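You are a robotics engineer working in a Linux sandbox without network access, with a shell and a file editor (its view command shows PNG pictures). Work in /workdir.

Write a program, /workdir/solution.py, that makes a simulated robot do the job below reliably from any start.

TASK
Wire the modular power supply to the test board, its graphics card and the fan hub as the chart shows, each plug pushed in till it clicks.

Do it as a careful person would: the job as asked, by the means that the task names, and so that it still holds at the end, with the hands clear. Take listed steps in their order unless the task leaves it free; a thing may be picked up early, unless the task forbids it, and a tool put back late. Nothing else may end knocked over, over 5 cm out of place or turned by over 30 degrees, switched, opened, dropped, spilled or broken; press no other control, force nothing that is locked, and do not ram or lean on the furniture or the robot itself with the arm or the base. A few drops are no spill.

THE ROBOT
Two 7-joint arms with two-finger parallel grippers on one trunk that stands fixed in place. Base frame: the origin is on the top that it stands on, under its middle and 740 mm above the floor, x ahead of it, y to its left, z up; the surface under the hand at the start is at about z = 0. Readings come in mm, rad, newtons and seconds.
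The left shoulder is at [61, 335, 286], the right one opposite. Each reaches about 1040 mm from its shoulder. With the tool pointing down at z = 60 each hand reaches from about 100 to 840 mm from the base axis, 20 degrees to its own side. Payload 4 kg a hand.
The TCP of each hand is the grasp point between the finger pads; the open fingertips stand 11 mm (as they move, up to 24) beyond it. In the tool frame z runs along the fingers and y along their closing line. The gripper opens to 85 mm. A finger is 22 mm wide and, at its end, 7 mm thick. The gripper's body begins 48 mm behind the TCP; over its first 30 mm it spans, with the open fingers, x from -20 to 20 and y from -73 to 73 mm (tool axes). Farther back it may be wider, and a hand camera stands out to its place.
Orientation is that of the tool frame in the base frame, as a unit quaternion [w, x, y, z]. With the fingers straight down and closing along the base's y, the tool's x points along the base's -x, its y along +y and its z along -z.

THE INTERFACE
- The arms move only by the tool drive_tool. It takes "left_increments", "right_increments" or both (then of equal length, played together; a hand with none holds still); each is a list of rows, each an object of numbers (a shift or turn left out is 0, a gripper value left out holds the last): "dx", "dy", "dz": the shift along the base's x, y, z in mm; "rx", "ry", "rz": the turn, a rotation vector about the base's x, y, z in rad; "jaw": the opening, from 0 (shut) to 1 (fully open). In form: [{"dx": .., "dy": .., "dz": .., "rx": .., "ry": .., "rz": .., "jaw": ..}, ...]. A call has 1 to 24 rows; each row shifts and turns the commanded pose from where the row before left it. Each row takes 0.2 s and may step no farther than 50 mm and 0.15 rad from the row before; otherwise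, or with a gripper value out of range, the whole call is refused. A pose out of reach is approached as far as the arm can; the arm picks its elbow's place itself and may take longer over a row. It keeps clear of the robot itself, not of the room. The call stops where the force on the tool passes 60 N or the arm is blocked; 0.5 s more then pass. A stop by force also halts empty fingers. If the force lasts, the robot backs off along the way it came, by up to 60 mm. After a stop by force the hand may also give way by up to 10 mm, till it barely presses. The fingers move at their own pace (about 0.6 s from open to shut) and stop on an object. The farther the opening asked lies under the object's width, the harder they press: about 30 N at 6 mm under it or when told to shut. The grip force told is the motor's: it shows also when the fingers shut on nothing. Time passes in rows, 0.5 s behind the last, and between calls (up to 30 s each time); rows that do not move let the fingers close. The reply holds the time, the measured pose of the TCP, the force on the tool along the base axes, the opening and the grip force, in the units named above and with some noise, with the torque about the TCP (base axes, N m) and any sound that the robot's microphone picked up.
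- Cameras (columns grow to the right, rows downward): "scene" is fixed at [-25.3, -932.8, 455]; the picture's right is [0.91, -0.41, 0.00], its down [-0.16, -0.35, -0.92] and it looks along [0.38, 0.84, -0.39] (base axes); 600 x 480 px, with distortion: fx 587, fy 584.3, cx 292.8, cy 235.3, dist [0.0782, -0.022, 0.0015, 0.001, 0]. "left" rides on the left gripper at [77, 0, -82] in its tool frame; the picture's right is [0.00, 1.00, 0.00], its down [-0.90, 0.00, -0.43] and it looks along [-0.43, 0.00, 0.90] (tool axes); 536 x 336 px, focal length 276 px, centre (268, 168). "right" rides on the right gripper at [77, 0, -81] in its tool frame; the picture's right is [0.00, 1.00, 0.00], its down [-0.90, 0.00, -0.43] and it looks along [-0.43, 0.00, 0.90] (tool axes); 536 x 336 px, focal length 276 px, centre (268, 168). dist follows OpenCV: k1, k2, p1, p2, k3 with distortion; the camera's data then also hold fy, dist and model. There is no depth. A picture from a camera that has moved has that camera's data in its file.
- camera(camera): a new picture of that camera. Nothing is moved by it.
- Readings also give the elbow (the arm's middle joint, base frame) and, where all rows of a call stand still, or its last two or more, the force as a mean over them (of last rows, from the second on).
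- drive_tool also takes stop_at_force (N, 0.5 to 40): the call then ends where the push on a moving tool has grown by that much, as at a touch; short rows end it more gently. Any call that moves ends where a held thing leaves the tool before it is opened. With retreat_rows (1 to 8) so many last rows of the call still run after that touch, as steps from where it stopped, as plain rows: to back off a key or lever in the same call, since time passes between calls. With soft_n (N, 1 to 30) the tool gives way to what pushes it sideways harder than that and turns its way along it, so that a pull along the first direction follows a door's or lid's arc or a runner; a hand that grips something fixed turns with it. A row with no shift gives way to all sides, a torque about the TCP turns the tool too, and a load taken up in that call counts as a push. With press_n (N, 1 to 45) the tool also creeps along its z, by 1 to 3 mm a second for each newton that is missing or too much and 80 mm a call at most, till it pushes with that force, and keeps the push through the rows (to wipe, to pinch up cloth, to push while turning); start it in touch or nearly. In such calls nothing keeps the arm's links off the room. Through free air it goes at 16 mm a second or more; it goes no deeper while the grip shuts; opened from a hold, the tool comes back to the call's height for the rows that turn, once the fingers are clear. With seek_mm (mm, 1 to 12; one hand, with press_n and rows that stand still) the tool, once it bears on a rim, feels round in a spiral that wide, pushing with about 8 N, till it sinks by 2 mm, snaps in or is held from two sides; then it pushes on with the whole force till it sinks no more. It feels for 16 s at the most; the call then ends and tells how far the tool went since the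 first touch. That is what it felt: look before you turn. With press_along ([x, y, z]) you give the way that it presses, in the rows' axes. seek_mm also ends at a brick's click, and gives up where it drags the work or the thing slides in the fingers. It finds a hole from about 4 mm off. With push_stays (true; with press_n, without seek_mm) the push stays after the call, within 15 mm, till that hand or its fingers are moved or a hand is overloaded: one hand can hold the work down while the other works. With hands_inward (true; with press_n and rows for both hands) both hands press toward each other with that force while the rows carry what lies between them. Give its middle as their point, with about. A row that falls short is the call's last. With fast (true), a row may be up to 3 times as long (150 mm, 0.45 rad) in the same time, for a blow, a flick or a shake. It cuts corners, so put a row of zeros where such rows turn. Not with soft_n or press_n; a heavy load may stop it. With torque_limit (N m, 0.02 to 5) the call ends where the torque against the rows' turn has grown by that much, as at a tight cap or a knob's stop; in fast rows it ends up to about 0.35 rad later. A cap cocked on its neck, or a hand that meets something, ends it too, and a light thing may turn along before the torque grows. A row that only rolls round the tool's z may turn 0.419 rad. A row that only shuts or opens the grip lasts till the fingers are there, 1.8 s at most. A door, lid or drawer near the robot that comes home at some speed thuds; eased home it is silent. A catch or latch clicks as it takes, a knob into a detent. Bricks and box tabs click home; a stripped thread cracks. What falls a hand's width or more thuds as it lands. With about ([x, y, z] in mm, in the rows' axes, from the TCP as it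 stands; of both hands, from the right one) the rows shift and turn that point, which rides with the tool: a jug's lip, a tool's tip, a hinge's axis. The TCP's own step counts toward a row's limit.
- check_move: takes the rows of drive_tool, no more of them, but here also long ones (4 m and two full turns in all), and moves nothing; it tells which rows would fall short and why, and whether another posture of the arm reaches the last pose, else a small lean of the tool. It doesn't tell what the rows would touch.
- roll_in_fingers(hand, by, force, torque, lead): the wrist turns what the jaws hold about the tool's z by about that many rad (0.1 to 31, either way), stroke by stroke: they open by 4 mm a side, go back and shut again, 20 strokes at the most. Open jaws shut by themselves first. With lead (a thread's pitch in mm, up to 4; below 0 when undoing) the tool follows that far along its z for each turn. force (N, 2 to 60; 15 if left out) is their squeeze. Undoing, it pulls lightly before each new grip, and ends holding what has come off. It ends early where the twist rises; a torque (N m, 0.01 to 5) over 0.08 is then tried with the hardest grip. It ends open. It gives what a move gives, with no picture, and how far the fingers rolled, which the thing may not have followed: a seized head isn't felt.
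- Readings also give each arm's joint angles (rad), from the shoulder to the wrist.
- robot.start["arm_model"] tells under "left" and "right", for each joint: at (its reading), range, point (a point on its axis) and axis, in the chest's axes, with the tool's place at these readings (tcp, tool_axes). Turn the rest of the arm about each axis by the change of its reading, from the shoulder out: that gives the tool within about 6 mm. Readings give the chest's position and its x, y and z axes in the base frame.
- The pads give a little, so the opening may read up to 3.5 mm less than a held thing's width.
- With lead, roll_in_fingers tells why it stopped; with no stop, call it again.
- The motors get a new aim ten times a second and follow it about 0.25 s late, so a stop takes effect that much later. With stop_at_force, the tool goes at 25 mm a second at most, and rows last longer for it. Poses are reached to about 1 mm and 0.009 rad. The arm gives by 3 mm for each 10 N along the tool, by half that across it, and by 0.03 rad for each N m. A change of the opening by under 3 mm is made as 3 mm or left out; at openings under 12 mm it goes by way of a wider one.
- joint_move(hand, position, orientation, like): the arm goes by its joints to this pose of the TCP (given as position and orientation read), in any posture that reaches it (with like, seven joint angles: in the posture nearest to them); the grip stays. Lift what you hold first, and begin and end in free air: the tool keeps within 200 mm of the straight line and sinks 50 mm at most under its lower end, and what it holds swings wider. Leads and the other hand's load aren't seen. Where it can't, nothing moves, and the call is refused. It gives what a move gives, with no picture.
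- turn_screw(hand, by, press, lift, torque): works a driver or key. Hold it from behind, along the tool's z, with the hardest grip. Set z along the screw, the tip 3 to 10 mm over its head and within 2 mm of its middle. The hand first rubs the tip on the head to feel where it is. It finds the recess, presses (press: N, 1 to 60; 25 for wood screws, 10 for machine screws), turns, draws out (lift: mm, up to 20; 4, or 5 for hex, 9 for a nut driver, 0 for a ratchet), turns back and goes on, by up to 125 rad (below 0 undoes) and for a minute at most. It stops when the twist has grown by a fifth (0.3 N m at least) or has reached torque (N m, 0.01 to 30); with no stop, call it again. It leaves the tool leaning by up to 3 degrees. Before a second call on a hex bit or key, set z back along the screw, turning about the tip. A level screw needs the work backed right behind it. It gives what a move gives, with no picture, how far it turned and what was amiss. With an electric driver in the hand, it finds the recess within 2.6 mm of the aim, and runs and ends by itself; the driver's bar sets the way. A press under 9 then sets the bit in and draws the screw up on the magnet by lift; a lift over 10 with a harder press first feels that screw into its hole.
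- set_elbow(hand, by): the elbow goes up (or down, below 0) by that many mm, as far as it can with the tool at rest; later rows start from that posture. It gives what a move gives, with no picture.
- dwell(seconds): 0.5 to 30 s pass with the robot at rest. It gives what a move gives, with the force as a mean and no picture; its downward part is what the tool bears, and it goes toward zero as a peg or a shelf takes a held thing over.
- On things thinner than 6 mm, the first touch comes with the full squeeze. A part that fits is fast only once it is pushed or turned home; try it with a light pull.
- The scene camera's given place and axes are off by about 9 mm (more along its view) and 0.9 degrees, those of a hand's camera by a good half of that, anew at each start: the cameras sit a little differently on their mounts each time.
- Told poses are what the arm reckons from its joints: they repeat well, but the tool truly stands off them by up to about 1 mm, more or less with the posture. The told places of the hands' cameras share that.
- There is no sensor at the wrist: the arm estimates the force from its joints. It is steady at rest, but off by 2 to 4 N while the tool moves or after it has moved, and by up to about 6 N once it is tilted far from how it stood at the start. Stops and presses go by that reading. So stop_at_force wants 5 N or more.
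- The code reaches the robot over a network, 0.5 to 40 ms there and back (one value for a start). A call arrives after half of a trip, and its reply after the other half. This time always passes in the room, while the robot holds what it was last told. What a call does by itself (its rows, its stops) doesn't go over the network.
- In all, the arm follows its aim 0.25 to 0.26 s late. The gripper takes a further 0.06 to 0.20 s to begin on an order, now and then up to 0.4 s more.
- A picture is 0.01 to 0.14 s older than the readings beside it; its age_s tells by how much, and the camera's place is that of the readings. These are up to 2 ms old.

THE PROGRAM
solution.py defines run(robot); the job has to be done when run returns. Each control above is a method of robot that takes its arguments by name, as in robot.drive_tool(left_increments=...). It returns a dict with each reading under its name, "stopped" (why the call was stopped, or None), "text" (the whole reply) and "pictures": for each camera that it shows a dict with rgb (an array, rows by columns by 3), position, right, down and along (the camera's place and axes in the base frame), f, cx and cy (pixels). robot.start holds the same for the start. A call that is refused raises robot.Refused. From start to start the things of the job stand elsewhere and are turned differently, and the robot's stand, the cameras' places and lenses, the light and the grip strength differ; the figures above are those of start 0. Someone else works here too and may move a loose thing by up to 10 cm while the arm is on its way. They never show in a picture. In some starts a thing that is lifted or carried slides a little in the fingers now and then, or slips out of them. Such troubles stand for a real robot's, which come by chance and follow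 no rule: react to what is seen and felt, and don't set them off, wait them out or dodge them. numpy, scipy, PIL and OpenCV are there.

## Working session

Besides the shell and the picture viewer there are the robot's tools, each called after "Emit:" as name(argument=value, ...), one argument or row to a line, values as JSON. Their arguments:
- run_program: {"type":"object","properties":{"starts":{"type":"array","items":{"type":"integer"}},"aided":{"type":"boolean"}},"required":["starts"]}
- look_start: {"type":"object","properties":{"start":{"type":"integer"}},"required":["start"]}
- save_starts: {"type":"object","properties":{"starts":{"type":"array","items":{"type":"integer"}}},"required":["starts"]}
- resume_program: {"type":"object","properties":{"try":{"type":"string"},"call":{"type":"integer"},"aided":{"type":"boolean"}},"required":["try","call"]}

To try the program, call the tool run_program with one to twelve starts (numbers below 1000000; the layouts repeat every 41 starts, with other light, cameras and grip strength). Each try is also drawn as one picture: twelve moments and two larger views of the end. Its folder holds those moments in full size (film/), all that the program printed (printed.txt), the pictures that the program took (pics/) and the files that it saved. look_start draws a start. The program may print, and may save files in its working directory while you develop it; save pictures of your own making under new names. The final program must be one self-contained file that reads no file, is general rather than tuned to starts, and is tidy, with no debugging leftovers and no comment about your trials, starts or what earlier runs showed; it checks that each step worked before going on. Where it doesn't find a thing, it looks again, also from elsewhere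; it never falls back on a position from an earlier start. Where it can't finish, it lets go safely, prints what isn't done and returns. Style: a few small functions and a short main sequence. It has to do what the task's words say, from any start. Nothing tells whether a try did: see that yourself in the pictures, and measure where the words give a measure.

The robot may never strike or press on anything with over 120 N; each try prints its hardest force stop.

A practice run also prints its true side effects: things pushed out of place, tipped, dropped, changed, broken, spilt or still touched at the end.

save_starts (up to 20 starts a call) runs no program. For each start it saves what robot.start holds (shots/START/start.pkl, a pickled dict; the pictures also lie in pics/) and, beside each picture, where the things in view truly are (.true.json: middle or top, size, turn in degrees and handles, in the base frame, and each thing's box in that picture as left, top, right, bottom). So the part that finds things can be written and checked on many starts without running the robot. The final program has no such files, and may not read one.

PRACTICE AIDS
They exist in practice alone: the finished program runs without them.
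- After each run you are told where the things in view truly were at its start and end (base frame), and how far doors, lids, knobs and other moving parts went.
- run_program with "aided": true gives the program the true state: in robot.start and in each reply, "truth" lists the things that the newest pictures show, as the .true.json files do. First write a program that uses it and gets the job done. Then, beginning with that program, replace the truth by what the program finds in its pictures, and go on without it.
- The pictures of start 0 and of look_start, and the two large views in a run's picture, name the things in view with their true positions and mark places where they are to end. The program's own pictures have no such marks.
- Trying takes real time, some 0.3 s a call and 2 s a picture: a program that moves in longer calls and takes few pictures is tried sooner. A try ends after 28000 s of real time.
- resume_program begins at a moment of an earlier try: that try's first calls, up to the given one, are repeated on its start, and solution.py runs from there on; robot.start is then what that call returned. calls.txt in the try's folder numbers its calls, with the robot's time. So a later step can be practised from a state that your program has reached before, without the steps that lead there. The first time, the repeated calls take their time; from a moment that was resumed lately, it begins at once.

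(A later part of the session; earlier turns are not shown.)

```bash
cd /workdir && cat lg2.sh at.sh f.sh; for s in 0 3 9 10 12 14; do echo "== $s"; ./lg2.sh 024_start$s | cut -c1-230; done
```

```text
#!/bin/bash
grep -E '^ (pick|depth|laid|JOB|handover|hop|wedge|rim|caught)|^  (ready|in sock)|^[a-zA-Z]|'"'pop" runs/$1/log.txt | sed -E 's/^  ready [a-z]+ \[[^]]*\] \[[^]]*\] +\| truth-est/  rdy/; s/ z \[.*//; s/^ +(#[0-9]+).*pop.*/ POP\1/; s/ +/ /g; s/pick ([a-z]+) ([a-z])[a-z]+ ([a-z]+ -?[0-9]+) -?[0-9]+ \[.*\]/\1 \2 \3/; s/(handover [0-9]+) .*/\1/; s/ hop [-0-9.]+ [-0-9.]+ ([-0-9.]+) \[.*/~\1/; s/ yaw / y/; s/ tilt / t/; s/\.0 t/ t/; s/^(...)[a-z]* plug, (.)[a-z ]*: (the )?/XX \1-\2 /; s/ in socket\? ([-0-9.]+) \[ *([-0-9.]+).*/ in?\1,\2/; s/laid \[ *([-0-9]+)[.0-9]* ([-0-9]+).*/laid \1 \2/; s/True/T/; s/False/F/; s/depth /d/' | awk '/^ JOB/{printf "\n"; next} /^~/{printf "%s", $0; next} {printf " |%s", substr($0,1,60)}' | sed 's/| /|/g; s/\[ /[/g'; echo
#!/bin/bash
# at.sh RUN "JOB text" from-pattern [to-pattern] [width]
awk -v j=" JOB $2" 'index($0,j)==1{f=1;next} /^ JOB/{f=0} f' runs/$1/log.txt | grep -v '^  option' | sed -n "/$3/,/${4:-NEVER}/p" | sed -E "s/, 'press_along': \[[^]]*\]//; s/stopped in row ([0-9]+) \((left|right) hand\): /STOP\1 /; s/the force on the tool changed by as much as was asked[^{]*/touch/; s/^ +//; s/, /,/g; s/ T \[[^]]*\]//; s/ q \[[^]]*\]//; s/'//g; s/ +/ /g; s/stop_at_force/saf/" | cut -c1-${5:-150}
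f () 
{ 
    awk -v j=" JOB $2" 'index($0,j)==1{f=1;next} /^ JOB/{f=0} f' runs/024_start$1/log.txt | awk '/ snap /{n=$3} /^  (plug|refit|ready|take)|^ (pick|hand|laid)|^[a-z]/{print n, $0}' | sed -E 's/ +/ /g; s/truth-est//; s/ z \[.*//; s/\[ /[/g' | cut -c1-170
}
== 0
 |bench [463.3 -190.4 0. 0. 0. 1.4] [0.27 0.56]
 |socket r body 0 42 |rdy [-0.1 0.3 -0. ] y0 t92 |rim -0.6~2.8 |d8.9 T |ok bla-p
 |handover r nose 0 80 |handover 35 |rdy [-0.7 -0.4 0.8] y-90 t0 |rim 0.0~3.7 |d9.1 T |ok bla-t
 |socket r body 0 41 |rdy [0.4 1. -0.2] y0 t87 |rim -0.5~4.9 |d8.7 T |ok blu-p
 |handover r nose 0 65 |handover 22 |rdy [-1.4 0. 0.2] y0 t2 |rim -4.4~7.6~4.7 |d0.6 F |caught 6.5 |rdy [-1.7 -0.6 0.4] y0 t5 |rim 1.1~3.0 |d10.2 T |ok blu-f
 |handover l nose 0 45 |handover 21 |rdy [-0. 0.9 -1. ] y0 t3 |rim -0.5~3.1 |d9.6 T |ok whi-t
 |lead l lead 30 78 |handover 18 |XX whi-p jaws missed the plug |laid 410 163
 |socket l body -10 56 |rdy [0.7 0.1 0.2] y0 t87 |rim -1.2~3.4 |d8.3 T |ok whi-p
 |handover l nose 0 77 |handover 22 |rdy [-1. -0.1 0.4] y180 t2 |rim 0.5~-0.3~0.1~3.6 |d9.6 T |ok red-t
 |handover r flat 20 175 |XX red-p plug must be taken anew |laid 325 208
 |lead r lead 15 102 |XX red-p plug must be taken anew |laid 312 204
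 |socket l body 0 76 |rdy [-1.1 -0. -0.8] y178 t98 |rim 1.8~0.4~0.1~0.9~0.5~2.0 |d3.9 F |caught 0.9 |wedge [11.7 23.9] 0 |XX red-p plug did not click
 |in?-0.92,0.1 |XX red-p no loose red plug was found |Not done: the red plug is not in the power supply.
 |in?0.36,-0.3 |in?0.15,0.2 |in?0.71,-1.1 |in?0.7,-0.7 |in?0.46,-0.4 |in?0.23,-0.2 |in?0.45,-2.6 |in?-0.82,-0.
== 3
 |bench [461.2 -92.6 -0. 0. 0. 0.8] [0.32 0.44]
 |socket r body 0 40 |rdy [-0.2 0.3 -0.2] y0 t91 |rim -0.6~1.4~0.0~-0.1~-0.1~0.2~0.5~5.7 |d10.4 T |ok bla-p
 |handover r nose 0 72 |handover 30 |XX bla-t something is in the way of the left hand |laid 393 -244
 |XX bla-t left hand cannot look there
 |XX bla-t left hand cannot look there
 |handover r nose -10 86 |handover 27 |rdy [-0.7 0.1 0.1] y-90 t1 |rim -0.0~9.0 |d9.0 T |ok bla-t
 |socket l body -10 49 |rdy [-0.2 -0.3 -0.2] y0 t90 |rim 3.7~-0.2~4.1 |d13.0 T |ok blu-p
 |handover l nose 0 67 |handover 24 |rdy [-1. -0.7 0.2] y1 t1 |rim 0.4~4.9 |d9.4 T |ok blu-f
 |handover l nose 0 45 |handover 21 |rdy [0.2 0.5 0.5] y1 t1 |rim 0.3~3.8 |d9.3 T |ok whi-t
 |socket l body 0 65 |rdy [1.4 0.1 -0.6] y0 t89 |rim -1.2~4.4 |d8.1 T |ok whi-p
 |handover l nose 0 79 |handover 23 |rdy [-0.1 -0.8 1.4] y180 t3 |rim 0.4~3.7 |d9.1 T |ok red-t
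 |lead r lead 15 92 |handover 20 |rdy [-4.9 -0.6 2.1] y188 t87 |rim 4.0~0.2~1.7 |d5.9 F |caught 0.4 |wedge [1.9 2.4] 0 |XX red-p plug did not click
 |in?0.13,-7.3 |socket r body -20 11 |rdy [-1.8 0.2 1.7] y82 t96 |rim 0.3~-0.0~2.3 |d3.5 F |caught 0.6 |wedge [2.3 2.3] 0 |XX red-p plug did not click
 |in?-0.43,-7. |XX red-p no loose red plug was found
 |in?-0.5,-0.4 |lead l lead 0 44 |handover 20 |rdy [-0.7 -0.3 -3.3] y266 t81 |rim -0.4~0.8~1.3~0.7~3.8 |d4.4 F |caught 0.3 |wedge [12. 22.2] 0 |XX red-p plug did not click |Not done: the red plug is not in the power supply.
 |in?0.73,-0.8 |in?0.08,0.3 |in?-0.23,-1.1 |in?0.63,-0.5 |in?0.7,-0.7 |in?0.77,-1.1 |in?-0.46,-1.4 |in?-0.89,0.3
== 9
 |bench [414.6 -193.9 -0. 0. 0. 0.6] [0.32 0.46]
 |socket l body 0 42 |XX bla-p no free way for the left arm
 |socket l body -10 52 |rdy [0. -0.2 -0.3] y-1 t91 |rim -1.5~1.2~0.3~0.5~0.7~1.9 |d6.2 F |caught 0.2 |wedge [0.3 3.4] 1 |ok bla-p
 |socket l body 60 106 |XX bla-t left arm did not get there: None
 |handover r nose -50 103 |handover 56 |rdy [4.8 1. -13. ] y-89 t40 |rim -1.3~0.0~0.2~0.5~0.6~1.3~1.6 |d3.6 F |caught 8.3 |rdy [9.7 0.4 -16.9] y-89 t58 |rim -19.7 |rdy [9.1 -0.8 -13.8] y270 t85 |rim -18.8 |XX bla-t plug did not fi
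 |in?-0.64,-1. |XX bla-t no loose black plug was found
 |in?-0.49,-0.1 |handover r nose 20 100 |handover 57 |XX bla-t right arm did not get there: stopped (right hand): 
 |socket r body -10 51 |rdy [-0.4 0.7 -0.4] y1 t87 |rim 0.5~3.8 |d10.4 T |ok blu-p
 |handover r nose 0 69 |handover 22 |rdy [-0.2 0.1 -0.1] y0 t2 |rim 0.3~4.4 |d9.5 T |ok blu-f
 |handover r nose 0 61 |handover 25 |rdy [-0.6 0.2 0.5] y-1 t4 |rim 0.2~2.9 |d11.9 T |ok whi-t
 |lead r lead 45 77 |handover 22 |rdy [-6.6 0.9 2.3] y181 t67 |rim 9.1 |rdy [2.6 1.3 8.4] y181 t48 |rim 0.6~1.0~0.9~1.1~-0.7~-0.2~-0.8~0.4~-0.6~-0.5~-0.6~0.1~-0.4~-1.0 |rdy [2.6 0.9 0.5] y178 t45 |rim -0.3~0.3~1.4~0.1~1.8 |d2.3 F 
 |in?-0.65,-0.3 |XX whi-p no loose white plug was found
 |in?-0.57,-0. |XX whi-p no loose white plug was found
 |in?-0.45,0.1 |handover l nose -170 67 |handover 38 |rdy [0.6 0.6 -0.8] y-2 t88 |rim -3.8~0.1~0.4~3.9 |d6.5 T |ok whi-p
 |handover l nose 0 74 |handover 22 |rdy [-2. -1. 2.] y180 t4 |rim 1.0~8.6 |d9.6 T |ok red-t
 |lead r lead 15 95 |handover 23 |rdy [-4.8 -4. 11.4] y1 t88 |rim 6.2~0.1~10.0~-0.0~10.4~8.7~8.9~8.9~9.7~9.3~8.5~8.6~10.7~0.1 |rdy [13.3 -3.5 1.7] y-1 t92 |rim -8.8 |rdy [22.8 -3.4 1. ] y-1 t86 |rim -19.4 |XX red-p plug did not fi
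 |in?-0.73,-0.1 |XX red-p no loose red plug was found
 |in?-0.87,-0.6 |handover r flat -20 45 |handover 19 |rdy [-0.4 -0.2 -0.2] y-1 t91 |rim -0.4~4.4 |d8.5 T |ok red-p |Not done: the black plug is not in the test board.
 |in?0.53,-1.5 |in?-0.61,-0. |in?0.52,-1. |in?0.74,-0.6 |in?0.48,-2. |in?1.05,-1.5 |in?0.42,-0.2 |in?0.81,-0.5
== 10
 |bench [511.2 -143.3 0. 0. 0. 0.3] [0.4 0.47]
 |socket r body 0 35 |rdy [-0.4 -2. -0.1] y0 t89 |rim 0.0~2.9 |d10.1 T |ok bla-p
 |handover r nose 0 77 |handover 28 |XX bla-t left arm did not get there: stopped (left hand): th
 |handover r nose 0 100 |handover 43 |rdy [3.4 -0.8 -3.2] y269 t11 |rim -8.8 |rdy [-1.6 0.7 -0.6] y270 t4 |rim 1.9~-0.1~2.6 |d5.9 F |caught 0.9 |POP#278 |wedge [10.2 12.5] 0 |XX bla-t plug did not click |in?-0.64,-4.3 |the black p
 |in?-0.68,0.2 |handover r flat -180 76 |XX bla-p jaws missed the plug
 |in?-0.71,-1.5 |lead l lead 45 75 |XX bla-p something is in the way of the left hand
 |in?-0.57,-0.7 |socket r body 10 42 |rdy [3.3 -1.1 -2.7] y-2 t100 |rim -2.3~-0.2~0.5~0.2~1.3~0.7~1.2~0.6~3.4 |d12.7 T |ok bla-p
 |in?-0.45,0.2 |XX bla-t no loose black plug was found
 |in?-0.52,-0.4 |XX bla-t no loose black plug was found
 |socket r body 0 46 |rdy [1.2 -0.1 -0.5] y0 t88 |rim -0.7~4.3 |d8.3 T |ok blu-p
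 |handover r nose 0 65 |handover 21 |rdy [1.3 0.5 -0.5] y0 t3 |rim -1.3~3.5 |d8.8 T |ok blu-f
 |handover l nose 0 47 |handover 21 |rdy [0. -2.1 1.2] y0 t4 |rim -0.2~4.6 |d9.0 T |ok whi-t
 |socket l body 10 63 |rdy [0.4 0.4 -0.3] y1 t86 |rim -0.2~2.6 |d9.9 T |ok whi-p
 |handover r nose 0 74 |XX red-t plug must be taken anew
 |handover l nose -10 81 |handover 25 |rdy [0.2 0.6 -0.6] y180 t3 |rim 0.0~0.2~3.7 |d9.1 T |ok red-t
 |handover r flat 20 93 |handover 32 |rdy [0.9 -0.1 -2.8] y-2 t90 |rim -1.3~0.5~4.2 |d7.6 T |ok red-p |Not done: the black plug is not in the test board.
 |in?0.43,-2.3 |in?-0.5,-1.3 |in?0.14,-0.2 |in?0.64,-2.2 |in?0.05,-2. |in?0.65,0.5 |in?0.37,0. |in?0.81,0.1
== 12
 |bench [411. -242.9 0. 0. 0. 0.3] [0.43 0.39]
 |socket l body 0 26 |rdy [-0. -1.1 0.5] y0 t96 |rim -0.3~0.5~0.1~0.5~0.5~0.7~3.6 |d9.2 T |ok bla-p
 |lead r lead -15 109 |handover 50 |XX bla-t plug has turned in the fingers |laid 198 -381
 |handover r nose -60 106 |handover 53 |rdy [0.3 0.9 -0.2] y-90 t1 |rim 0.1~1.2~0.1~-0.1~0.2~0.0~0.5~1.3~0.3~1.5 |d9.6 T |ok bla-t
 |socket r body -10 45 |rdy [0.7 0.6 -0.9] y0 t89 |rim -0.3~0.3~4.2 |d8.2 F |ok blu-p
 |handover r nose 0 66 |handover 21 |rdy [-0.9 -0.4 0.5] y-2 t2 |rim 0.1~1.3~-0.0~1.4~0.2~2.6 |d9.5 T |ok blu-f
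 |handover l nose 0 42 |handover 20 |rdy [1.3 0.4 -1.4] y0 t3 |rim -1.4~2.8 |d8.4 T |ok whi-t
 |socket l body -30 75 |XX whi-p plug must be taken anew |laid 318 237
 |lead r lead 0 95 |XX whi-p plug must be taken anew |laid 343 281
 |handover r flat 0 96 |handover 27 |XX whi-p right arm did not get there: stopped (right hand): 
 |lead r lead 15 103 |handover 23 |XX whi-p jaws missed the plug |laid 349 333
 |handover r nose 0 72 |handover 22 |rdy [-1. -0.4 -0. ] y181 t2 |rim -0.0~3.2 |d9.4 T |ok red-t
 |lead r lead 30 103 |handover 22 |rdy [10.1 -1.6 10. ] y85 t73 |rim -9.3 |rdy [12.6 -3.8 12. ] y89 t72 |rim -2.6~-2.6~-3.0~-2.4~-2.9~-2.9~-3.0~-2.9~-1.6~-2.8~-3.5~-2.4~-4.1~-2.2 |rdy [20.3 -2.8 8.4] y88 t49 |rim -19.6 |XX red-p p
 |in?-0.89,0.2 |socket l body 10 24 |rdy [2.5 0.6 -2. ] y-1 t90 |rim -1.9~4.5 |d7.4 T |ok red-p |Not done: the white plug is not in the power supply.
 |in?0.66,0.3 |in?0.2,-0. |in?-0.09,0.2 |in?0.7,-0.1 |in?0.61,-0.4 |in?-0.81,0.3 |in?0.52,-0.3 |in?0.82,-0.5
== 14
 |bench [516.2 -140.4 0. 0. 0. 1.3] [0.28 0.48]
 |socket l body 0 36 |rdy [-0.7 0.1 0.7] y1 t90 |rim 0.2~1.7 |d9.6 T |ok bla-p
 |handover r nose 0 76 |handover 29 |rdy [-0.3 0.4 0.5] y-90 t2 |rim -0.9~2.8 |d8.5 T |ok bla-t
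 |socket r body 0 35 |XX blu-p plug slipped out of the fingers
 |socket r body 10 40 |rdy [0.4 -0.7 -0.6] y0 t88 |rim -0.6~3.0 |d8.5 T |ok blu-p
 |handover r nose 0 57 |handover 21 |rdy [-0.4 0.2 -0.1] y0 t1 |rim -0.5~4.5 |d8.6 T |ok blu-f
 |handover r nose 10 44 |handover 20 |rdy [-0.2 0.5 -0.9] y0 t2 |rim -0.7~4.0 |d9.0 T |ok whi-t
 |socket l body 0 64 |rdy [-0.3 0.4 0.1] y-1 t87 |rim -0.2~5.3 |d8.8 T |ok whi-p
 |XX red-t left hand cannot look there
 |XX red-t left hand cannot look there
 |XX red-t left hand cannot look there
 |XX red-t left hand cannot look there
 |XX red-p left arm did not get there: None
 |XX red-p left arm did not get there: None
 |socket l body 0 78 |rdy [-0.5 0.4 1.3] y-1 t105 |rim -0.0~5.2 |d9.3 T |ok red-p |Not done: the red plug is not in the test board.
 |in?0.49,0.1 |in?0.49,-0.7 |in?0.48,-0.4 |in?0.5,-0.4 |in?0.6,-0.7 |in?0.6,-0. |in?-0.8,-8.1 |in?0.49,-1.6
```

```bash
cd /workdir && for s in 17 20 21 25 37 38; do echo "== $s"; ./lg2.sh 024_start$s | cut -c1-230; done; cat t38.py t52.py t54.py t11.py
```

```text
== 17
 |bench [515.9 -143. 0. 0. 0. 0.7] [0.27 0.54]
 |socket l body 10 32 |rdy [-0.6 -1. -0.6] y1 t94 |rim -2.2~3.1 |d10.8 T |ok bla-p
 |handover r nose 10 84 |handover 39 |rdy [2.6 -0.7 5.5] y-89 t14 |rim -3.5~2.9 |d2.1 F |caught 0.9 |wedge [1.6 10. ] 0 |XX bla-t plug did not click |POP#205 |in?-0.81,-0.7 |the black plug came out of the power supply
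 |in?-0.77,-0.3 |socket l body 60 55 |XX bla-p something is in the way of the left hand
 |in?-0.71,-1.4 |socket r body 0 33 |rdy [-1.3 2.3 0.7] y0 t92 |rim -0.6~2.4 |d8.9 T |ok bla-p
 |in?-0.58,-0.4 |XX bla-t no loose black plug was found
 |in?-0.72,-1.4 |handover r flat 170 132 |XX bla-t plug must be taken anew |laid 343 -262
 |in?-0.67,-3.1 |handover r flat -180 106 |handover 38 |XX bla-t right arm did not get there: None |laid 350 -267
 |socket r body 0 46 |rdy [1.9 1.7 -0.5] y0 t89 |rim -2.1~0.1~3.9 |d7.3 T |ok blu-p
 |handover r nose 0 66 |handover 21 |rdy [-0.4 -1.1 0.7] y-1 t3 |rim 0.2~4.8 |d9.9 T |ok blu-f
 |handover l nose 0 55 |handover 22 |rdy [-0.6 0.5 -0.8] y0 t3 |rim -0.3~4.9 |d9.1 T |ok whi-t
 |lead r lead 45 91 |handover 21 |XX whi-p jaws missed the plug |laid 382 336
 |socket l body -20 86 |rdy [0.8 -0.9 -1.8] y2 t90 |rim -1.8~-0.2~2.0 |d7.1 F |caught 1.0 |wedge [11.1 22.1] 0 |XX whi-p plug did not click
 |in?-0.79,-0.6 |XX whi-p no loose white plug was found
 |in?-0.24,-0.4 |lead l lead 45 54 |XX whi-p something is in the way of the left hand
 |handover r nose 0 65 |handover 18 |rdy [0.9 0.8 -0.2] y181 t2 |rim -1.7~5.1 |d7.9 T |ok red-t
 |handover l flat 10 97 |handover 32 |rdy [-2.5 1.2 -1.3] y1 t94 |rim 0.3~3.6 |d9.9 T |ok red-p |Not done: the black plug is not in the test board. |Not done: the white plug is not in the power supply.
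 |in?0.48,-2.7 |in?-0.3,-0.3 |in?0.31,-1.9 |in?0.75,-0.7 |in?0.7,-2.1 |in?-0.85,-0.9 |in?0.52,-0.7 |in?0.65,-2.5
== 20
 |bench [517.8 -144. 0. 0. 0. 1.7] [0.17 0.61]
 |socket l body 0 29 |rdy [0.4 -0.9 -0.1] y1 t90 |rim -0.2~3.8 |d10.0 T |ok bla-p
 |handover r nose 0 80 |XX bla-t jaws missed the plug
 |handover r nose 20 91 |handover 41 |rdy [2.3 2.3 -6.5] y269 t4 |rim -4.4~0.1~0.4~0.1~0.7~0.5~0.3~0.7~0.7~0.6~-0.3~0.5~0.8~-0.6 |rdy [0.6 -0.1 -3.7] y269 t8 |rim -1.5~1.0~1.7 |d3.0 F |caught 0.9 |wedge [-0.7 22.8] 0 |XX bla-t plu
 |in?-0.44,-0.7 |XX bla-t no loose black plug was found
 |in?-0.57,-0.5 |handover l nose -180 72 |XX bla-t something is in the way of the left hand
 |socket r body 0 46 |rdy [-0.2 -0.5 -0.2] y0 t88 |rim -0.8~4.4 |d8.8 T |ok blu-p
 |handover r nose 0 68 |handover 22 |rdy [-0.1 0.1 0. ] y0 t2 |rim 1.0~8.6 |d9.6 T |ok blu-f
 |handover r nose 10 48 |handover 19 |rdy [-0.4 -0.5 0.3] y0 t1 |rim 0.0~4.7 |d9.2 T |ok whi-t
 |socket l body 0 67 |rdy [1.7 0.3 0. ] y-1 t87 |rim -2.1~1.6 |d-0.4 F |caught 1.0 |wedge [11.4 22.5] 0 |XX whi-p plug did not click
 |in?-0.34,0.3 |lead r lead 30 126 |XX whi-p plug must be taken anew |laid 138 81
 |in?-0.82,0.4 |XX whi-p no loose white plug was found
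 |in?-0.84,0.5 |lead l lead 30 73 |handover 20 |rdy [0.3 0.5 0.3] y-3 t90 |rim -1.1~5.4 |d7.9 T |ok whi-p
 |XX red-t left hand cannot look there
 |handover l nose 0 82 |handover 23 |rdy [-0. -1. 0.5] y180 t0 |rim -1.1~5.0 |d7.7 T |ok red-t
 |handover r flat 10 97 |handover 27 |XX red-p no free way for the left arm |laid 321 286
 |lead r lead 0 100 |handover 26 |rdy [0.5 -0.2 0.5] y0 t92 |rim -0.6~4.3 |d8.7 T |ok red-p |Not done: the black plug is not in the test board.
 |in?0.75,-1.4 |in?-0.07,-0.2 |in?0.24,0.4 |in?0.74,-1.3 |in?0.63,-1.5 |in?0.78,-1.2 |in?-0.13,-3.6 |in?0.83,0.5
== 21
 |bench [363.2 -192.2 0. 0. 0. 0.6] [0.34 0.45]
 |socket l body 0 25 |rdy [1. 0.4 0.3] y-1 t89 |rim -0.2~4.0 |d8.6 T |ok bla-p
 |handover r nose -50 113 |handover 73 |XX bla-t no free way for the left arm |laid 167 -375
 |handover r nose -70 130 |XX bla-t something is in the way of the right hand
 |handover r nose -60 124 |handover 66 |XX bla-t left arm did not get there: None |laid 296 -337
 |handover r nose -20 101 |handover 35 |rdy [-0.2 0.2 -0.2] y-90 t2 |rim 0.6~4.6 |d9.7 T |ok bla-t
 |table r body -10 112 |XX blu-p plug must be taken anew |laid 360 -353
 |socket l body 10 40 |rdy [0. 0.6 -0.2] y0 t89 |rim -0.4~3.1 |d8.8 T |ok blu-p
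 |handover r nose -10 64 |handover 22 |rdy [-0.3 0.6 0.3] y0 t1 |rim -0.0~3.6 |d9.2 T |ok blu-f
 |handover r nose 0 55 |handover 27 |rdy [-0.4 -0.6 0.2] y0 t1 |rim -0.1~2.8 |d9.1 T |ok whi-t
 |lead r lead 0 104 |handover 26 |XX whi-p jaws missed the plug |laid 184 228
 |handover r flat 0 87 |handover 30 |rdy [-0.1 0.2 -0.3] y0 t92 |rim 0.1~4.7 |d9.1 T |ok whi-p
 |handover r nose 0 70 |handover 21 |rdy [0.1 -0.7 0.8] y181 t2 |rim -0.3~5.7 |d9.0 T |ok red-t
 |handover l flat 20 161 |XX red-p plug must be taken anew |laid 243 218
 |lead r lead 15 97 |handover 26 |XX red-p something is in the way of the left hand |laid 177 220
 |lead r lead 0 116 |handover 31 |rdy [0.7 0.2 -5.9] y180 t91 |rim 8.2 |rdy [-2. -0.3 -0.4] y181 t94 |rim 6.4~1.6 |d8.9 F |caught 1.4 |wedge [11.5 28. ] 0 |XX red-p plug did not click
 |in?0.12,-0.1 |socket l body -10 10 |XX red-p plug is no longer there |Not done: the red plug is not in the power supply.
 |in?0.64,-1.1 |in?0.35,-1.8 |in?-0.1,-1.4 |in?0.65,-1. |in?0.59,-0.9 |in?0.99,-0.7 |in?0.6,0.1 |in?-0.68,-0.4
== 25
 |bench [361.9 -243.3 0. 0. 0. 0.4] [0.42 0.45]
 |socket l body 0 31 |rdy [0.4 0.2 -0.2] y1 t91 |rim -0.7~2.5 |d9.0 T |ok bla-p
 |table l body 0 133 |XX bla-t plug must be taken anew |laid 286 -417
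 |handover r nose -10 92 |handover 37 |rdy [-0.8 -0. -1. ] y-89 t0 |rim -0.1~2.4 |d8.9 T |ok bla-t
 |table r body 0 125 |XX blu-p plug must be taken anew |laid 433 -408
 |table r body -10 121 |XX blu-p plug must be taken anew |laid 342 -400
 |handover r nose -180 91 |handover 44 |rdy [-0.2 -0.1 0.4] y2 t88 |rim -0.6~4.6 |d8.7 T |ok blu-p
 |handover r nose 0 67 |handover 23 |rdy [-0.4 -0.2 0.8] y1 t2 |rim 0.0~4.1 |d9.4 T |ok blu-f
 |handover r nose 0 55 |handover 24 |XX whi-t right arm did not get there: stopped (right hand):  |laid 189 177
 |handover r nose -10 66 |handover 27 |rdy [0.5 -0.4 0.1] y1 t1 |rim -0.9~4.3 |d7.2 T |ok whi-t
 |handover r flat 0 98 |handover 28 |rdy [-0.5 -0.5 -2. ] y180 t89 |rim 9.3 |rdy [-0.4 -0.2 -2.9] y180 t88 |rim 0.3~1.6 |d1.7 F |caught 1.0 |wedge [11.5 22.6] 0 |XX whi-p plug did not click
 |in?-0.04,0.1 |socket l body -10 10 |XX whi-p jaws missed the plug
 |in?0.05,0.3 |socket r body -20 13 |XX whi-p jaws missed the plug
 |in?-0.02,-0.2 |socket l body -20 17 |XX whi-p plug is no longer there
 |handover r nose 10 81 |handover 24 |rdy [-0.6 -0.2 -0.5] y180 t3 |rim -0.7~5.3 |d8.6 T |ok red-t
 |handover l flat 20 161 |XX red-p plug must be taken anew |laid 195 180
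 |lead r lead 30 98 |handover 27 |rdy [-5.2 0.7 6.6] y183 t91 |rim 4.6~0.2~0.5~0.1~0.7~0.3~0.4~0.6~0.6~0.8~0.6~0.6~10.0~1.8 |d12.9 F |caught 7.0 |rdy [-3.1 2.7 4.1] y-71 t98 |rim 3.6~0.2~-0.2~0.5~-0.1~1.3~0.2~0.4~0.0~-0.1~0.8~0.7~
 |in?-0.89,0.4 |lead l lead 45 77 |XX red-p something is in the way of the left hand
 |in?-0.93,0.6 |lead l lead 15 90 |handover 32 |XX red-p something is in the way of the right hand |laid 222 -369 |Not done: the white plug is not in the power supply. |Not done: the red plug is not in the power supply.
 |in?0.72,0.1 |in?0.36,-0.8 |in?0.11,-1.6 |in?0.6,-1.2 |in?0.58,-1.8 |in?0.24,-0.3 |in?0.2,-0.8 |in?-0.88,0.3
== 37
 |bench [419.6 -142.9 0. 0. 0. -0.1] [0.25 0.57]
 |socket l body 10 24 |rdy [-0.7 0.4 0.2] y0 t92 |rim -0.3~2.7 |d9.8 T |ok bla-p
 |handover l nose 0 97 |XX bla-t left arm did not get there: None
 |socket l body 60 104 |rdy [0.5 -0.4 -1.6] y-89 t1 |rim 0.2~6.3 |d9.4 T |ok bla-t
 |socket l body 0 28 |rdy [-0. -0.3 0.6] y0 t88 |rim -0.4~0.1~3.0 |d5.4 F |caught 0.4 |wedge [-6.4 -0.6] 1 |ok blu-p
 |handover r nose 0 67 |handover 22 |rdy [-0.4 0.2 1.3] y0 t2 |rim 0.6~0.1~0.2~4.0 |d10.0 T |ok blu-f
 |handover l nose 0 43 |handover 20 |XX whi-t left arm did not get there: stopped (left hand): th
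 |handover r nose 0 50 |handover 23 |rdy [-1.8 0.6 0.9] y-1 t1 |rim 1.3~4.2 |d10.4 T |ok whi-t
 |socket l body -10 66 |rdy [0.4 0.1 0.5] y0 t87 |rim -1.5~0.4~2.9 |d5.6 F |caught 0.6 |wedge [-1.7 5. ] 1 |ok whi-p
 |handover l nose 0 84 |handover 24 |rdy [-1.2 -0.5 0.2] y180 t3 |rim 1.1~3.8 |d10.1 T |ok red-t
 |table l body 160 154 |XX red-p plug must be taken anew |laid 309 282
 |socket l body 40 83 |rdy [-0.9 0.1 -0.8] y181 t90 |rim -0.1~0.2~0.3~2.1 |d1.8 F |caught 1.2 |wedge [10.6 23.1] 0 |XX red-p plug did not click
 |in?-0.69,0.1 |lead l lead 0 55 |XX red-p something is in the way of the left hand
 |in?-0.82,-0.8 |XX red-p no loose red plug was found |Not done: the red plug is not in the power supply.
 |in?0.2,-0.5 |in?0.44,0.2 |in?0.52,-0.9 |in?0.69,0.2 |in?0.58,-1.4 |in?0.32,-2.3 |in?0.33,-0. |in?-0.91,-0.1
== 38
 |bench [463.2 -191.3 0. 0. 0. 1.1] [0.27 0.52]
 |socket l body 0 38 |rdy [0.1 -0.8 -0.2] y0 t92 |rim -1.0~1.4~1.1~-0.0~3.2 |d10.5 T |ok bla-p
 |handover r nose -10 85 |handover 32 |rdy [-0.5 0. 0.7] y-89 t0 |rim 0.5~4.8 |d9.1 T |ok bla-t
 |socket r body 0 35 |rdy [-0.3 0.1 -0.1] y0 t88 |rim -0.1~2.9 |d9.5 T |ok blu-p
 |handover r nose -10 61 |handover 21 |XX blu-f left arm did not get there: None |laid 361 -384
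 |handover r nose 20 68 |handover 22 |rdy [-0.5 -0.6 -0.1] y0 t2 |rim 0.4~2.4 |d9.6 T |ok blu-f
 |handover r nose -180 59 |handover 22 |rdy [-0.2 0.4 -0.2] y-1 t2 |rim 0.3~5.0 |d9.7 T |ok whi-t
 |lead r lead 15 95 |handover 27 |rdy [1.7 -0.2 -7.3] y180 t88 |rim -2.6~-0.3~0.3~0.1~0.4~0.5~0.5~0.4~0.6~0.7~0.4~0.6~2.1 |d2.0 F |caught 1.0 |wedge [12.3 22.5] 0 |XX whi-p plug did not click
 |in?-0.49,-0.1 |socket r body 0 27 |rdy [-0.4 0.8 -4.1] y179 t89 |rim -0.7~0.1~1.2~0.2~0.1~0.6~0.6~0.7~0.9~2.1 |d4.6 F |caught 0.8 |wedge [0.1 22.9] 0 |XX whi-p plug did not click
 |in?-0.37,-0.9 |lead r lead 45 67 |XX whi-p jaws missed the plug
 |in?-0.63,-0.6 |XX whi-p no loose white plug was found
 |socket r body 60 96 |rdy [-0.7 0.1 -0.7] y180 t0 |rim -0.5~4.5 |d8.3 T |ok red-t
 |XX red-p no loose red plug was found
 |lead l lead -15 88 |XX red-p something is in the way of the left hand
 |lead l lead 30 91 |XX red-p something is in the way of the left hand
 |lead l lead 45 97 |XX red-p something is in the way of the left hand |Not done: the white plug is not in the power supply. |Not done: the red plug is not in the power supply.
 |in?0.28,-0.4 |in?0.34,-1.1 |in?0.69,-0.9 |in?0.8,-1.1 |in?0.6,-0.2 |in?-0.55,0.1 |in?0.53,-2.5 |in?-0.82,0.4
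from t11 import *
import io,contextlib
def cases(run):
    L=open(f'runs/{run}/log.txt').read().split('\n'); N=[k for k in pickle.load(open(f'runs/{run}/notes.pkl','rb')) if k[1]=='plug']; job=None
    for l in L:
        if l.startswith('    #') and ' snap ' in l: last=int(l.split()[2])
        if l.startswith(' JOB'): job=l.split()
        if l.startswith(' pick') or 'no hand can' in l:
            Ps=[k[3] for k in N if k[0]==last]
            if Ps: yield job,last,Ps
def setup(run,job,last):
    c=fake(snap(run,last)); j=fakejob(c,job[1],' '.join(job[2:4])); return c,j,[rview(snap(run,n)) for n in (last-1,last)]
if __name__=='__main__':
  for run in sys.argv[2:]:
    for job,last,Ps in cases(run):
        if not ' '.join(job[1:]).startswith(sys.argv[1]): continue
        c,j,vs=setup(run,job,last); t=time.time(); buf=io.StringIO()
        try:
            with contextlib.redirect_stdout(buf): o=plan_pick(c,j,Ps,vs)
            print(run,job[1:],last,'->',o.use,o.arm.name,o.grip.kind,o.grip.lean,'cost',round(o.cost),round(o.effort),round(o.total),six(o.plug).round(),f'{time.time()-t:.0f}s',flush=True)
            if o.use=='table': print(buf.getvalue())
        except Trouble as e: print(run,job,e)
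from t38 import *
import lib
def put(c,a,q):
    T=a.forward(q)[0][0]; c.last[a.name+'_joint angles']=q; c.last[a.name+'_position']=T[:3,3]; c.last[a.name+'_orientation']=np.roll(Rot.from_matrix(T[:3,:3]).as_quat(),1)
if __name__=='__main__':
  for s in eval(sys.argv[2]):
    run=f'024_start{s}'
    for job,last,Ps in cases(run):
        if not ' '.join(job[1:]).startswith(sys.argv[1]): continue
        c,j,vs=setup(run,job,last); print(run,job[1:],six(Ps[0])[:3].round(),Rot.from_matrix(Ps[0][:3,:3]).as_euler('ZYX',degrees=True).round(), 'takes',[(t.lean,round(t.cost),*[round(e) for e in t.efforts.values()]) for t in j.takes if t.cost<15])
        O=sorted([o for o in pick_options(c,j,Ps[0],vs) if o.use=='handover'],key=lambda o:o.cost+o.effort)
        for a in c.arms:
            for o in [o for o in O if o.arm is a][:3]:
                tc=take_costs(j,a.other,o.grip); p=plan_handover(j,a,o.grip,o.held,o.postures[1])
                print('   ',a.name,o.grip.kind,o.grip.lean,'cost',round(o.cost),'eff',round(o.effort),'turn',round(np.degrees(angle(o.held,o.plug))),'take',round(tc.min()),'->',round(p.cost),flush=True)
from t52 import *
for s in eval(sys.argv[1]):
    run=f'024_start{s}'
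    for job,last,Ps in cases(run):
        if not ' '.join(job[1:]).startswith('black test board 0'): continue
        c,j,vs=setup(run,job,last)
        for a in c.arms: put(c,a,a.rest)
        j.takes=[t for t in socket_grips(c,j) if t.lean<=90]
        print(run,c.things['power supply'][0][:2,3].round(),six(Ps[0])[:3].round(),Rot.from_matrix(Ps[0][:3,:3]).as_euler('ZYX',degrees=True).round(), 'takes',' '.join(f'{t.lean}:{t.cost:.0f},l{t.efforts[c.left]:.0f},r{t.efforts[c.right]:.0f}' for t in j.takes))
        O=sorted(pick_options(c,j,Ps[0],vs),key=lambda o:o.cost+o.effort)
        for a in c.arms:
            out=''
            for o in [o for o in O if o.arm is a and o.use=='handover'][:5]:
                tc=take_costs(j,a.other,o.grip); p=plan_handover(j,a,o.grip,o.held,o.postures[1])
                out+=f' | {o.grip.kind} {o.grip.lean} c{o.cost:.0f} e{o.effort:.0f} t{tc.min():.0f} ->{p.cost:.0f}'
            out+=' || body '+' '.join(f'{o.use[0]}{o.grip.lean}:{o.cost:.0f},{o.effort:.0f}' for o in [o for o in O if o.arm is a and o.use in('socket','table')][:4])
            print('   ',a.name,out,flush=True)
from lib import *
def fake(s):
    c=Cell.__new__(Cell); c.last=dict(s['reading']); st=s['state']; th=st['things']
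    if 'seated' in st: c.things,c.seated,c.keep_out=dict(th),dict(st['seated']),list(st['keep_out'])
    else:
        c.things={k:v for k,v in th.items() if isinstance(k,str) and k!='walls'}; c.seated={k:v for k,v in th.items() if isinstance(k,tuple)}; c.keep_out=[th['walls']]
        if len(c.seated)>=2: c.keep_out.append((th['power supply'][0],BLACK_LOOP))
    c.last['pictures']={n:dict(position=[0,0,0],right=[1,0,0],down=[0,1,0],along=[0,0,1]) for n in ('left','right')}
    c.left,c.right=c.arms=Arm(c,'left'),Arm(c,'right')
    for a in c.arms:
        a.lens=st['lens'][a.name]; a.tint=st['tint'][a.name]
        a.rest=st['rest'][a.name] if 'rest' in st else np.array([.8,-.3,.5,2,.1,1.4,2.7] if a.side>0 else [-1.4,.6,-2.3,2,.4,1.6,2.2])
    for a in c.arms:
        if 1: a.rest=min([a.plan([pose([250,y*a.side,400],turn('ZY',0,180))]) for y in ((430,400) if a.side>0 else (580,550))],key=lambda w:w[0])[1][0]
    return c
def fakejob(c,colour,fixture):
    j=Record(colour=colour,fixture=fixture,tried=[],attempts=1,vain_searches=0,since=0,home=np.array([330.,-300 if colour in('black','blue') else 300,0])); j.socket=c.socket(j)
    j.anchor=next((T for (_,k),(T,_) in c.seated.items() if k==colour),None); j.takes=socket_grips(c,j); return j
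```

```bash
cd /workdir && for s in 0 3 9 10 12 14 17 20 21 25 37 38; do echo "== $s"; awk '/^ pick/{p=$2" "$3" "$4} /^ laid/{print p, $0; f=1} /^ JOB/{j=$2} /^  plug/{if(f){print "     ->", $0; f=0}}' runs/024_start$s/log.txt | sed -E 's/ +/ /g; s/\| truth.*yaw/| yaw/; s/ z \[.*//' | cut -c1-120; done
```

```text
== 0
lead left lead laid [410.6 163.4 7. -0. 0. 30.5]
 -> plug white [318.2 76.4 23.7] [167 56 101] 0.0 0.14 -0.11 | yaw 0.0 tilt 1
handover right flat laid [325.3 208.9 13. -46. -44.4 58.8]
 -> plug red [287.5 173.6 10.4] [ 92 25 -131] -0.8 0.39 0.84 | yaw 249.0 tilt 66
lead right lead laid [312.4 204. 11.2 -75.7 -64.3 50.7]
 -> plug red [298.2 183.3 7.7] [91 19 11] 1.6 0.32 0.88 | yaw 267.0 tilt 71
== 3
handover right nose laid [ 393.4 -244.8 7. 0. -0. -37.3]
 -> plug black [ 387.7 -230.2 5.3] [-25 0 -1] 0.2 0.33 0.85 | yaw -25.0 tilt 89
== 9
lead right lead laid [ 242.6 -272.7 24. 0. -0. 13. ]
 -> plug red [268.5 -81.1 16.9] [ 6 -6 -19] 0.0 0.23 -0.12 | yaw 180.0 tilt 1
== 10
== 12
lead right lead laid [ 198.2 -381.7 15.7 0. 0. -85.6]
 -> plug black [ 212.6 -381.5 5. ] [-56 3 0] 0.6 0.3 0.86 | yaw -56.0 tilt 89
socket left body laid [318.5 237.5 9.2 0. 0. 73.9]
 -> plug white [314.3 238.8 10.2] [ 74 -2 -39] 0.2 0.37 0.9 | yaw 73.0 tilt 92
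lead right lead laid [343. 281.1 7.8 -0. 0. 15.1]
 -> plug white [361.7 246.6 11.5] [ 62 -4 -66] 0.9 0.39 0.92 | yaw 49.0 tilt 95
lead right lead laid [349.9 333.4 12.6 -50.4 -36.3 67.4]
 -> plug red [233.5 202.3 5.3] [-2 -1 1] -0.5 0.43 0.82 | yaw -2.0 tilt 90
== 14
== 17
handover right flat laid [ 343.3 -262.9 22.7 38.7 -26.9 -92.5]
 -> plug black [ 303.7 -211.2 23.9] [-30 16 53] -0.4 0.33 0.7 | yaw -51.0 tilt 74
handover right flat laid [ 350.6 -267.7 11.4 0. 0. -47.1]
 -> plug blue [ 425.4 -472.6 5.4] [-22 -1 1] 0.4 0.35 0.79 | yaw -22.0 tilt 90
lead right lead laid [382.7 336.8 14.8 -47.1 -19.8 46. ]
 -> plug white [369.6 324.3 12.6] [ 63 1 -35] 0.0 0.4 0.93 | yaw 64.0 tilt 90
== 20
lead right lead laid [ 138.5 81.1 14.4 58.4 -57.7 -134.4]
 -> plug white [338.9 153.6 28.5] [-71 61 148] 0.0 0.12 -0.0 | yaw 0.0 tilt 1
handover right flat laid [321. 286.4 13.9 0. -0. 100.1]
 -> plug red [320.4 258.7 7.3] [ 92 8 -89] 0.6 0.37 0.74 | yaw 181.0 tilt 82
== 21
handover right nose laid [ 167. -375.4 37.1 115. -68.9 -56.6]
 -> plug black [ 199.6 -332.3 5.3] [-56 2 1] 0.4 0.26 0.82 | yaw -56.0 tilt 90
handover right nose laid [ 296.1 -337.3 7. -0. -0. -44.1]
 -> plug black [ 291.8 -320.3 8.9] [-31 -5 6] -0.3 0.36 0.9 | yaw -31.0 tilt 94
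table right body laid [ 360.4 -353.8 7. -0. -0. -29.2]
 -> plug blue [ 359.9 -355. 5.4] [-30 -1 1] -0.9 0.36 0.87 | yaw -30.0 tilt 90
lead right lead laid [184.8 228.4 29.3 -13.3 -18.7 98.6]
 -> plug white [201.6 203.5 11.4] [129 -5 -76] 0.4 0.34 0.9 | yaw 114.0 tilt 94
handover left flat laid [243.8 218.8 17. -43.3 -15.4 51.6]
 -> plug red [233. 201.1 8.6] [ 75 12 102] -1.0 0.33 0.54 | yaw 164.0 tilt 77
lead right lead laid [177.4 220.2 12.9 -79.3 -23.7 82.5]
 -> plug red [124.9 182.2 8. ] [128 7 -80] 0.1 0.4 0.71 | yaw 162.0 tilt 83
== 25
table left body laid [ 286.3 -417.1 24.5 -27.6 -5.1 -43.3]
 -> plug black [ 273. -399.9 5.2] [-33 -1 0] -0.0 0.32 0.86 | yaw -33.0 tilt 89
table right body laid [ 433.2 -408.7 7. -0. -0. -4.7]
 -> plug blue [ 434.7 -409.2 5.9] [-6 -3 1] -0.8 0.32 0.87 | yaw -6.0 tilt 90
table right body laid [ 342.6 -400.5 7. 0. 0. 4.6]
 -> plug blue [ 378.7 -567. 10.5] [ -47 -8 -179] -0.6 0.43 0.78 | yaw 132.0 tilt 97
handover right nose laid [189.9 177.5 11.2 0.6 19.6 8.9]
 -> plug white [197.8 175.8 5.1] [-6 0 -1] 0.7 0.4 0.85 | yaw -6.0 tilt 90
handover left flat laid [195.9 180.2 15.1 -71.1 -17.8 70.5]
 -> plug red [203.4 144.1 8.9] [ 91 19 -89] -0.6 0.39 0.76 | yaw 180.0 tilt 70
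lead right lead laid [ 179.8 -333. 29.5 -0. -0. -6.4]
 -> plug red [ 174.3 -325.8 8.8] [-70 16 -84] -0.1 0.38 0.72 | yaw -7.0 tilt 75
lead left lead laid [ 222.2 -369.5 12.1 -81.8 145.4 3.2]
== 37
table left body laid [ 309.6 282.1 12. -130. -98.8 32.5]
 -> plug red [290.2 235.8 6.5] [88 16 -2] 2.5 0.3 0.82 | yaw 267.0 tilt 74
== 38
handover right nose laid [ 361.8 -384.6 7. -0. -0. -44.9]
 -> plug blue [ 361.8 -382.5 4.8] [-44 16 0] 0.3 0.37 0.83 | yaw -43.0 tilt 71
```

```bash
cd /workdir && cat lib.py ov.py ms.py | head -120; cat sub.py mk.sh
```

```text
import pickle, glob, time, sys
for _p in ('p1_head.py','p2_arm.py','p3_vision.py','p4_things.py','p5_cell.py','p6_plugs.py','p7_plan.py','p8_act.py'):
    try: exec(open('/workdir/'+_p).read())
    except FileNotFoundError: pass
from mont import mont
np.set_printoptions(suppress=True, precision=2, linewidth=200)
def snap(run, n):
    return pickle.load(open(glob.glob(f'/workdir/runs/{run}/snap_{n:03d}.pkl' if isinstance(n,int) else f'/workdir/runs/{run}/snap_{n}.pkl')[0], 'rb'))
def tool_of(s, cam=None):
    cam=cam or s['cam']; r=s['reading']
    return pose(r[cam+'_position'], Rot.from_quat(np.roll(r[cam+'_orientation'],-1)).as_matrix())
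def six(T): return np.r_[T[:3,3], np.degrees(Rot.from_matrix(T[:3,:3]).as_rotvec())]
def project(view,P):
    q=apply(inv(view.camera),np.atleast_2d(P)); return q[:,:2]/q[:,2:]*view.focus+view.centre
def draw(view, items, centre=None, half=60, s=4, gamma=0.7, hw=None):
    """items: (shape, T[, colour])"""
    c=project(view, centre)[0] if centre is not None else np.array(view.centre)
    hw=hw or half
    M=np.array([[s,0,(hw-c[0])*s],[0,s,(half-c[1])*s]],float)
    im=cv2.warpAffine(view.picture['rgb'],M,(int(2*hw*s),int(2*half*s)),flags=cv2.INTER_CUBIC)
    im=(255*(im/255.)**gamma).astype(np.uint8)
    for it in items:
        sh,T=it[:2]; col=it[2] if len(it)>2 else (0,255,0)
        f=sh.facing(apply(inv(T),view.camera[:3,3])[None])[0]
        m=(f>0.02)&(sh.areas==0)
        for p in project(view,apply(T,sh.points[m])):
            q=(M@np.r_[p,1]).round().astype(int)
            if abs(q).max()<1e4: cv2.circle(im,tuple(int(k) for k in q),1,col,-1)
    return im
ST=[0,3,5,9,12,14,17,20,21,25,26,38]
def calib(snaps):
    views=[View(s['pic'],inv(tool_of(s))@told(s['pic']),(0,0)) for s in snaps]
    w=snaps[0]['reading'][snaps[0]['cam']+'_width']
    seeds=nudge(random.normal(size=(400,6))*[4,4,6,0,0,0],np.zeros(3))
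    P,W=fit(Shape(pads(w),2.),views,seeds,[1,1,1,.2,.2,.2],fading(1.5,24),straying(np.eye(4),[6,6,6,.4,.4,.4]))
    return inv(views[0].camera)@inv(P[0])@views[0].camera
def truth_pose(t):
    R=turn('z',t['yaw']+90); return pose(np.array(t['centre'])+R@[9,0,-2],R)
def mkview(s,M,tint,known=()):
    return View(s['pic'],told(s['pic'])@M,tint,[(tool_of(s,c),hand_parts(s['reading'][c+'_width'])) for c in ('left','right')]+list(known))
def snaps(run):
    return [pickle.load(open(f,'rb')) for f in sorted(glob.glob(f'/workdir/runs/{run}/snap_[0-9]*.pkl'))]
def tags(run):
    d={}
    for l in open(f'/workdir/runs/{run}/log.txt'):
        if l.startswith(' TAG'): d.setdefault(l.split()[1],[]).append(int(l.split()[2]))
    return d
RUNS=["014_start3","015_start9","015_start12","015_start17","015_start25"]
def tune(parts, obs, step=1., rng=2., rounds=2, skip=(), sym=()):
    """obs: list of (view, T). coordinate search on the bounds of each box"""
    def score(ps):
        sh=Shape(ps,step); return sum(v.score(sh,T[None,None],0.15)[0].item() for v,T in obs)
    for r in range(rounds):
        for i,p in enumerate(parts):
            for side in ('low','high'):
                for k in range(3):
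                    if (i,side,k) in skip: continue
                    a=getattr(p,side); x0=a[k]; ds=np.linspace(-rng,rng,9)/(1+r*1.5); sc=[]
                    for d in ds:
                        a[k]=x0+d; sc.append(score(parts) if (p.high>p.low).all() else -1e9)
                    a[k]=x0+ds[np.argmax(np.array(sc)-1e-3*abs(ds)*sc[4])]
    for p in parts: print(p.colour,np.c_[p.low,p.high].round(1).tolist())
class FakeCell(Cell):
    def __init__(self, things): self.things=things
def rview(s, state=None):
    st=state or s['state']; T=tool_of(s)
    return View(s['pic'],T@st['lens'][s['cam']],st['tint'][s['cam']],[t for n,t in st['things'].items() if n not in('unseen','walls')]+list(st.get('seated',{}).values())+[(tool_of(s,c),hand_parts(s['reading'][c+'_width'])) for c in ('left','right')])
def note(*a): pass
six=lambda T: np.r_[T[:3,3], np.degrees(Rot.from_matrix(T[:3,:3]).as_rotvec())]
# ov.py RUN "[snaps]" cols [half] [scale]: crops round the latest refit/plug estimate with overlay
import sys
exec(open('/workdir/lib.py').read())
run=sys.argv[1]; ns=eval(sys.argv[2]); cols=int(sys.argv[3]); half=int(sys.argv[4]) if len(sys.argv)>4 else 60; s=float(sys.argv[5]) if len(sys.argv)>5 else 3
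N=pickle.load(open(f'runs/{run}/notes.pkl','rb')); ims=[]
for n in ns:
    k=next(k for k in N if k[0]>=n and k[1] in('refit','plug')); sn=snap(run,n); v=rview(sn)
    im=draw(v,[(PLUGS[k[2]],k[3])] if len(sys.argv)<=6 else [],apply(k[3],[-3.,0,0]),half,s); cv2.putText(im,str(n),(3,14),0,.5,(255,255,0),1); ims.append(im)
mont(ims,cols,'/workdir/v/a.png')
import sys
exec(open('/workdir/lib.py').read())
run=sys.argv[1]; ns=eval(sys.argv[2]); cols=int(sys.argv[3]); sc=float(sys.argv[4]) if len(sys.argv)>4 else 1
ims=[]
for n in ns:
    im=(255*(snap(run,n)['pic']['rgb']/255.)**0.75).astype(np.uint8); im=cv2.resize(im,None,fx=sc,fy=sc,interpolation=cv2.INTER_AREA)
    cv2.putText(im,str(n),(3,14),0,.5,(255,255,0),1); ims.append(im)
mont(ims,cols,'/workdir/v/a.png')
def sub(path, pairs):
    s=open(path).read()
    for a,b in pairs:
        if isinstance(a,tuple):
            i=s.index(a[0]); j=s.index(a[1],i) if a[1] else len(s); s=s[:i]+b+s[j:]
        else:
            assert a in s,(path,a); s=s.replace(a,b)
    open(path,'w').write(s)
#!/bin/bash
cat "$@" > solution.py
```

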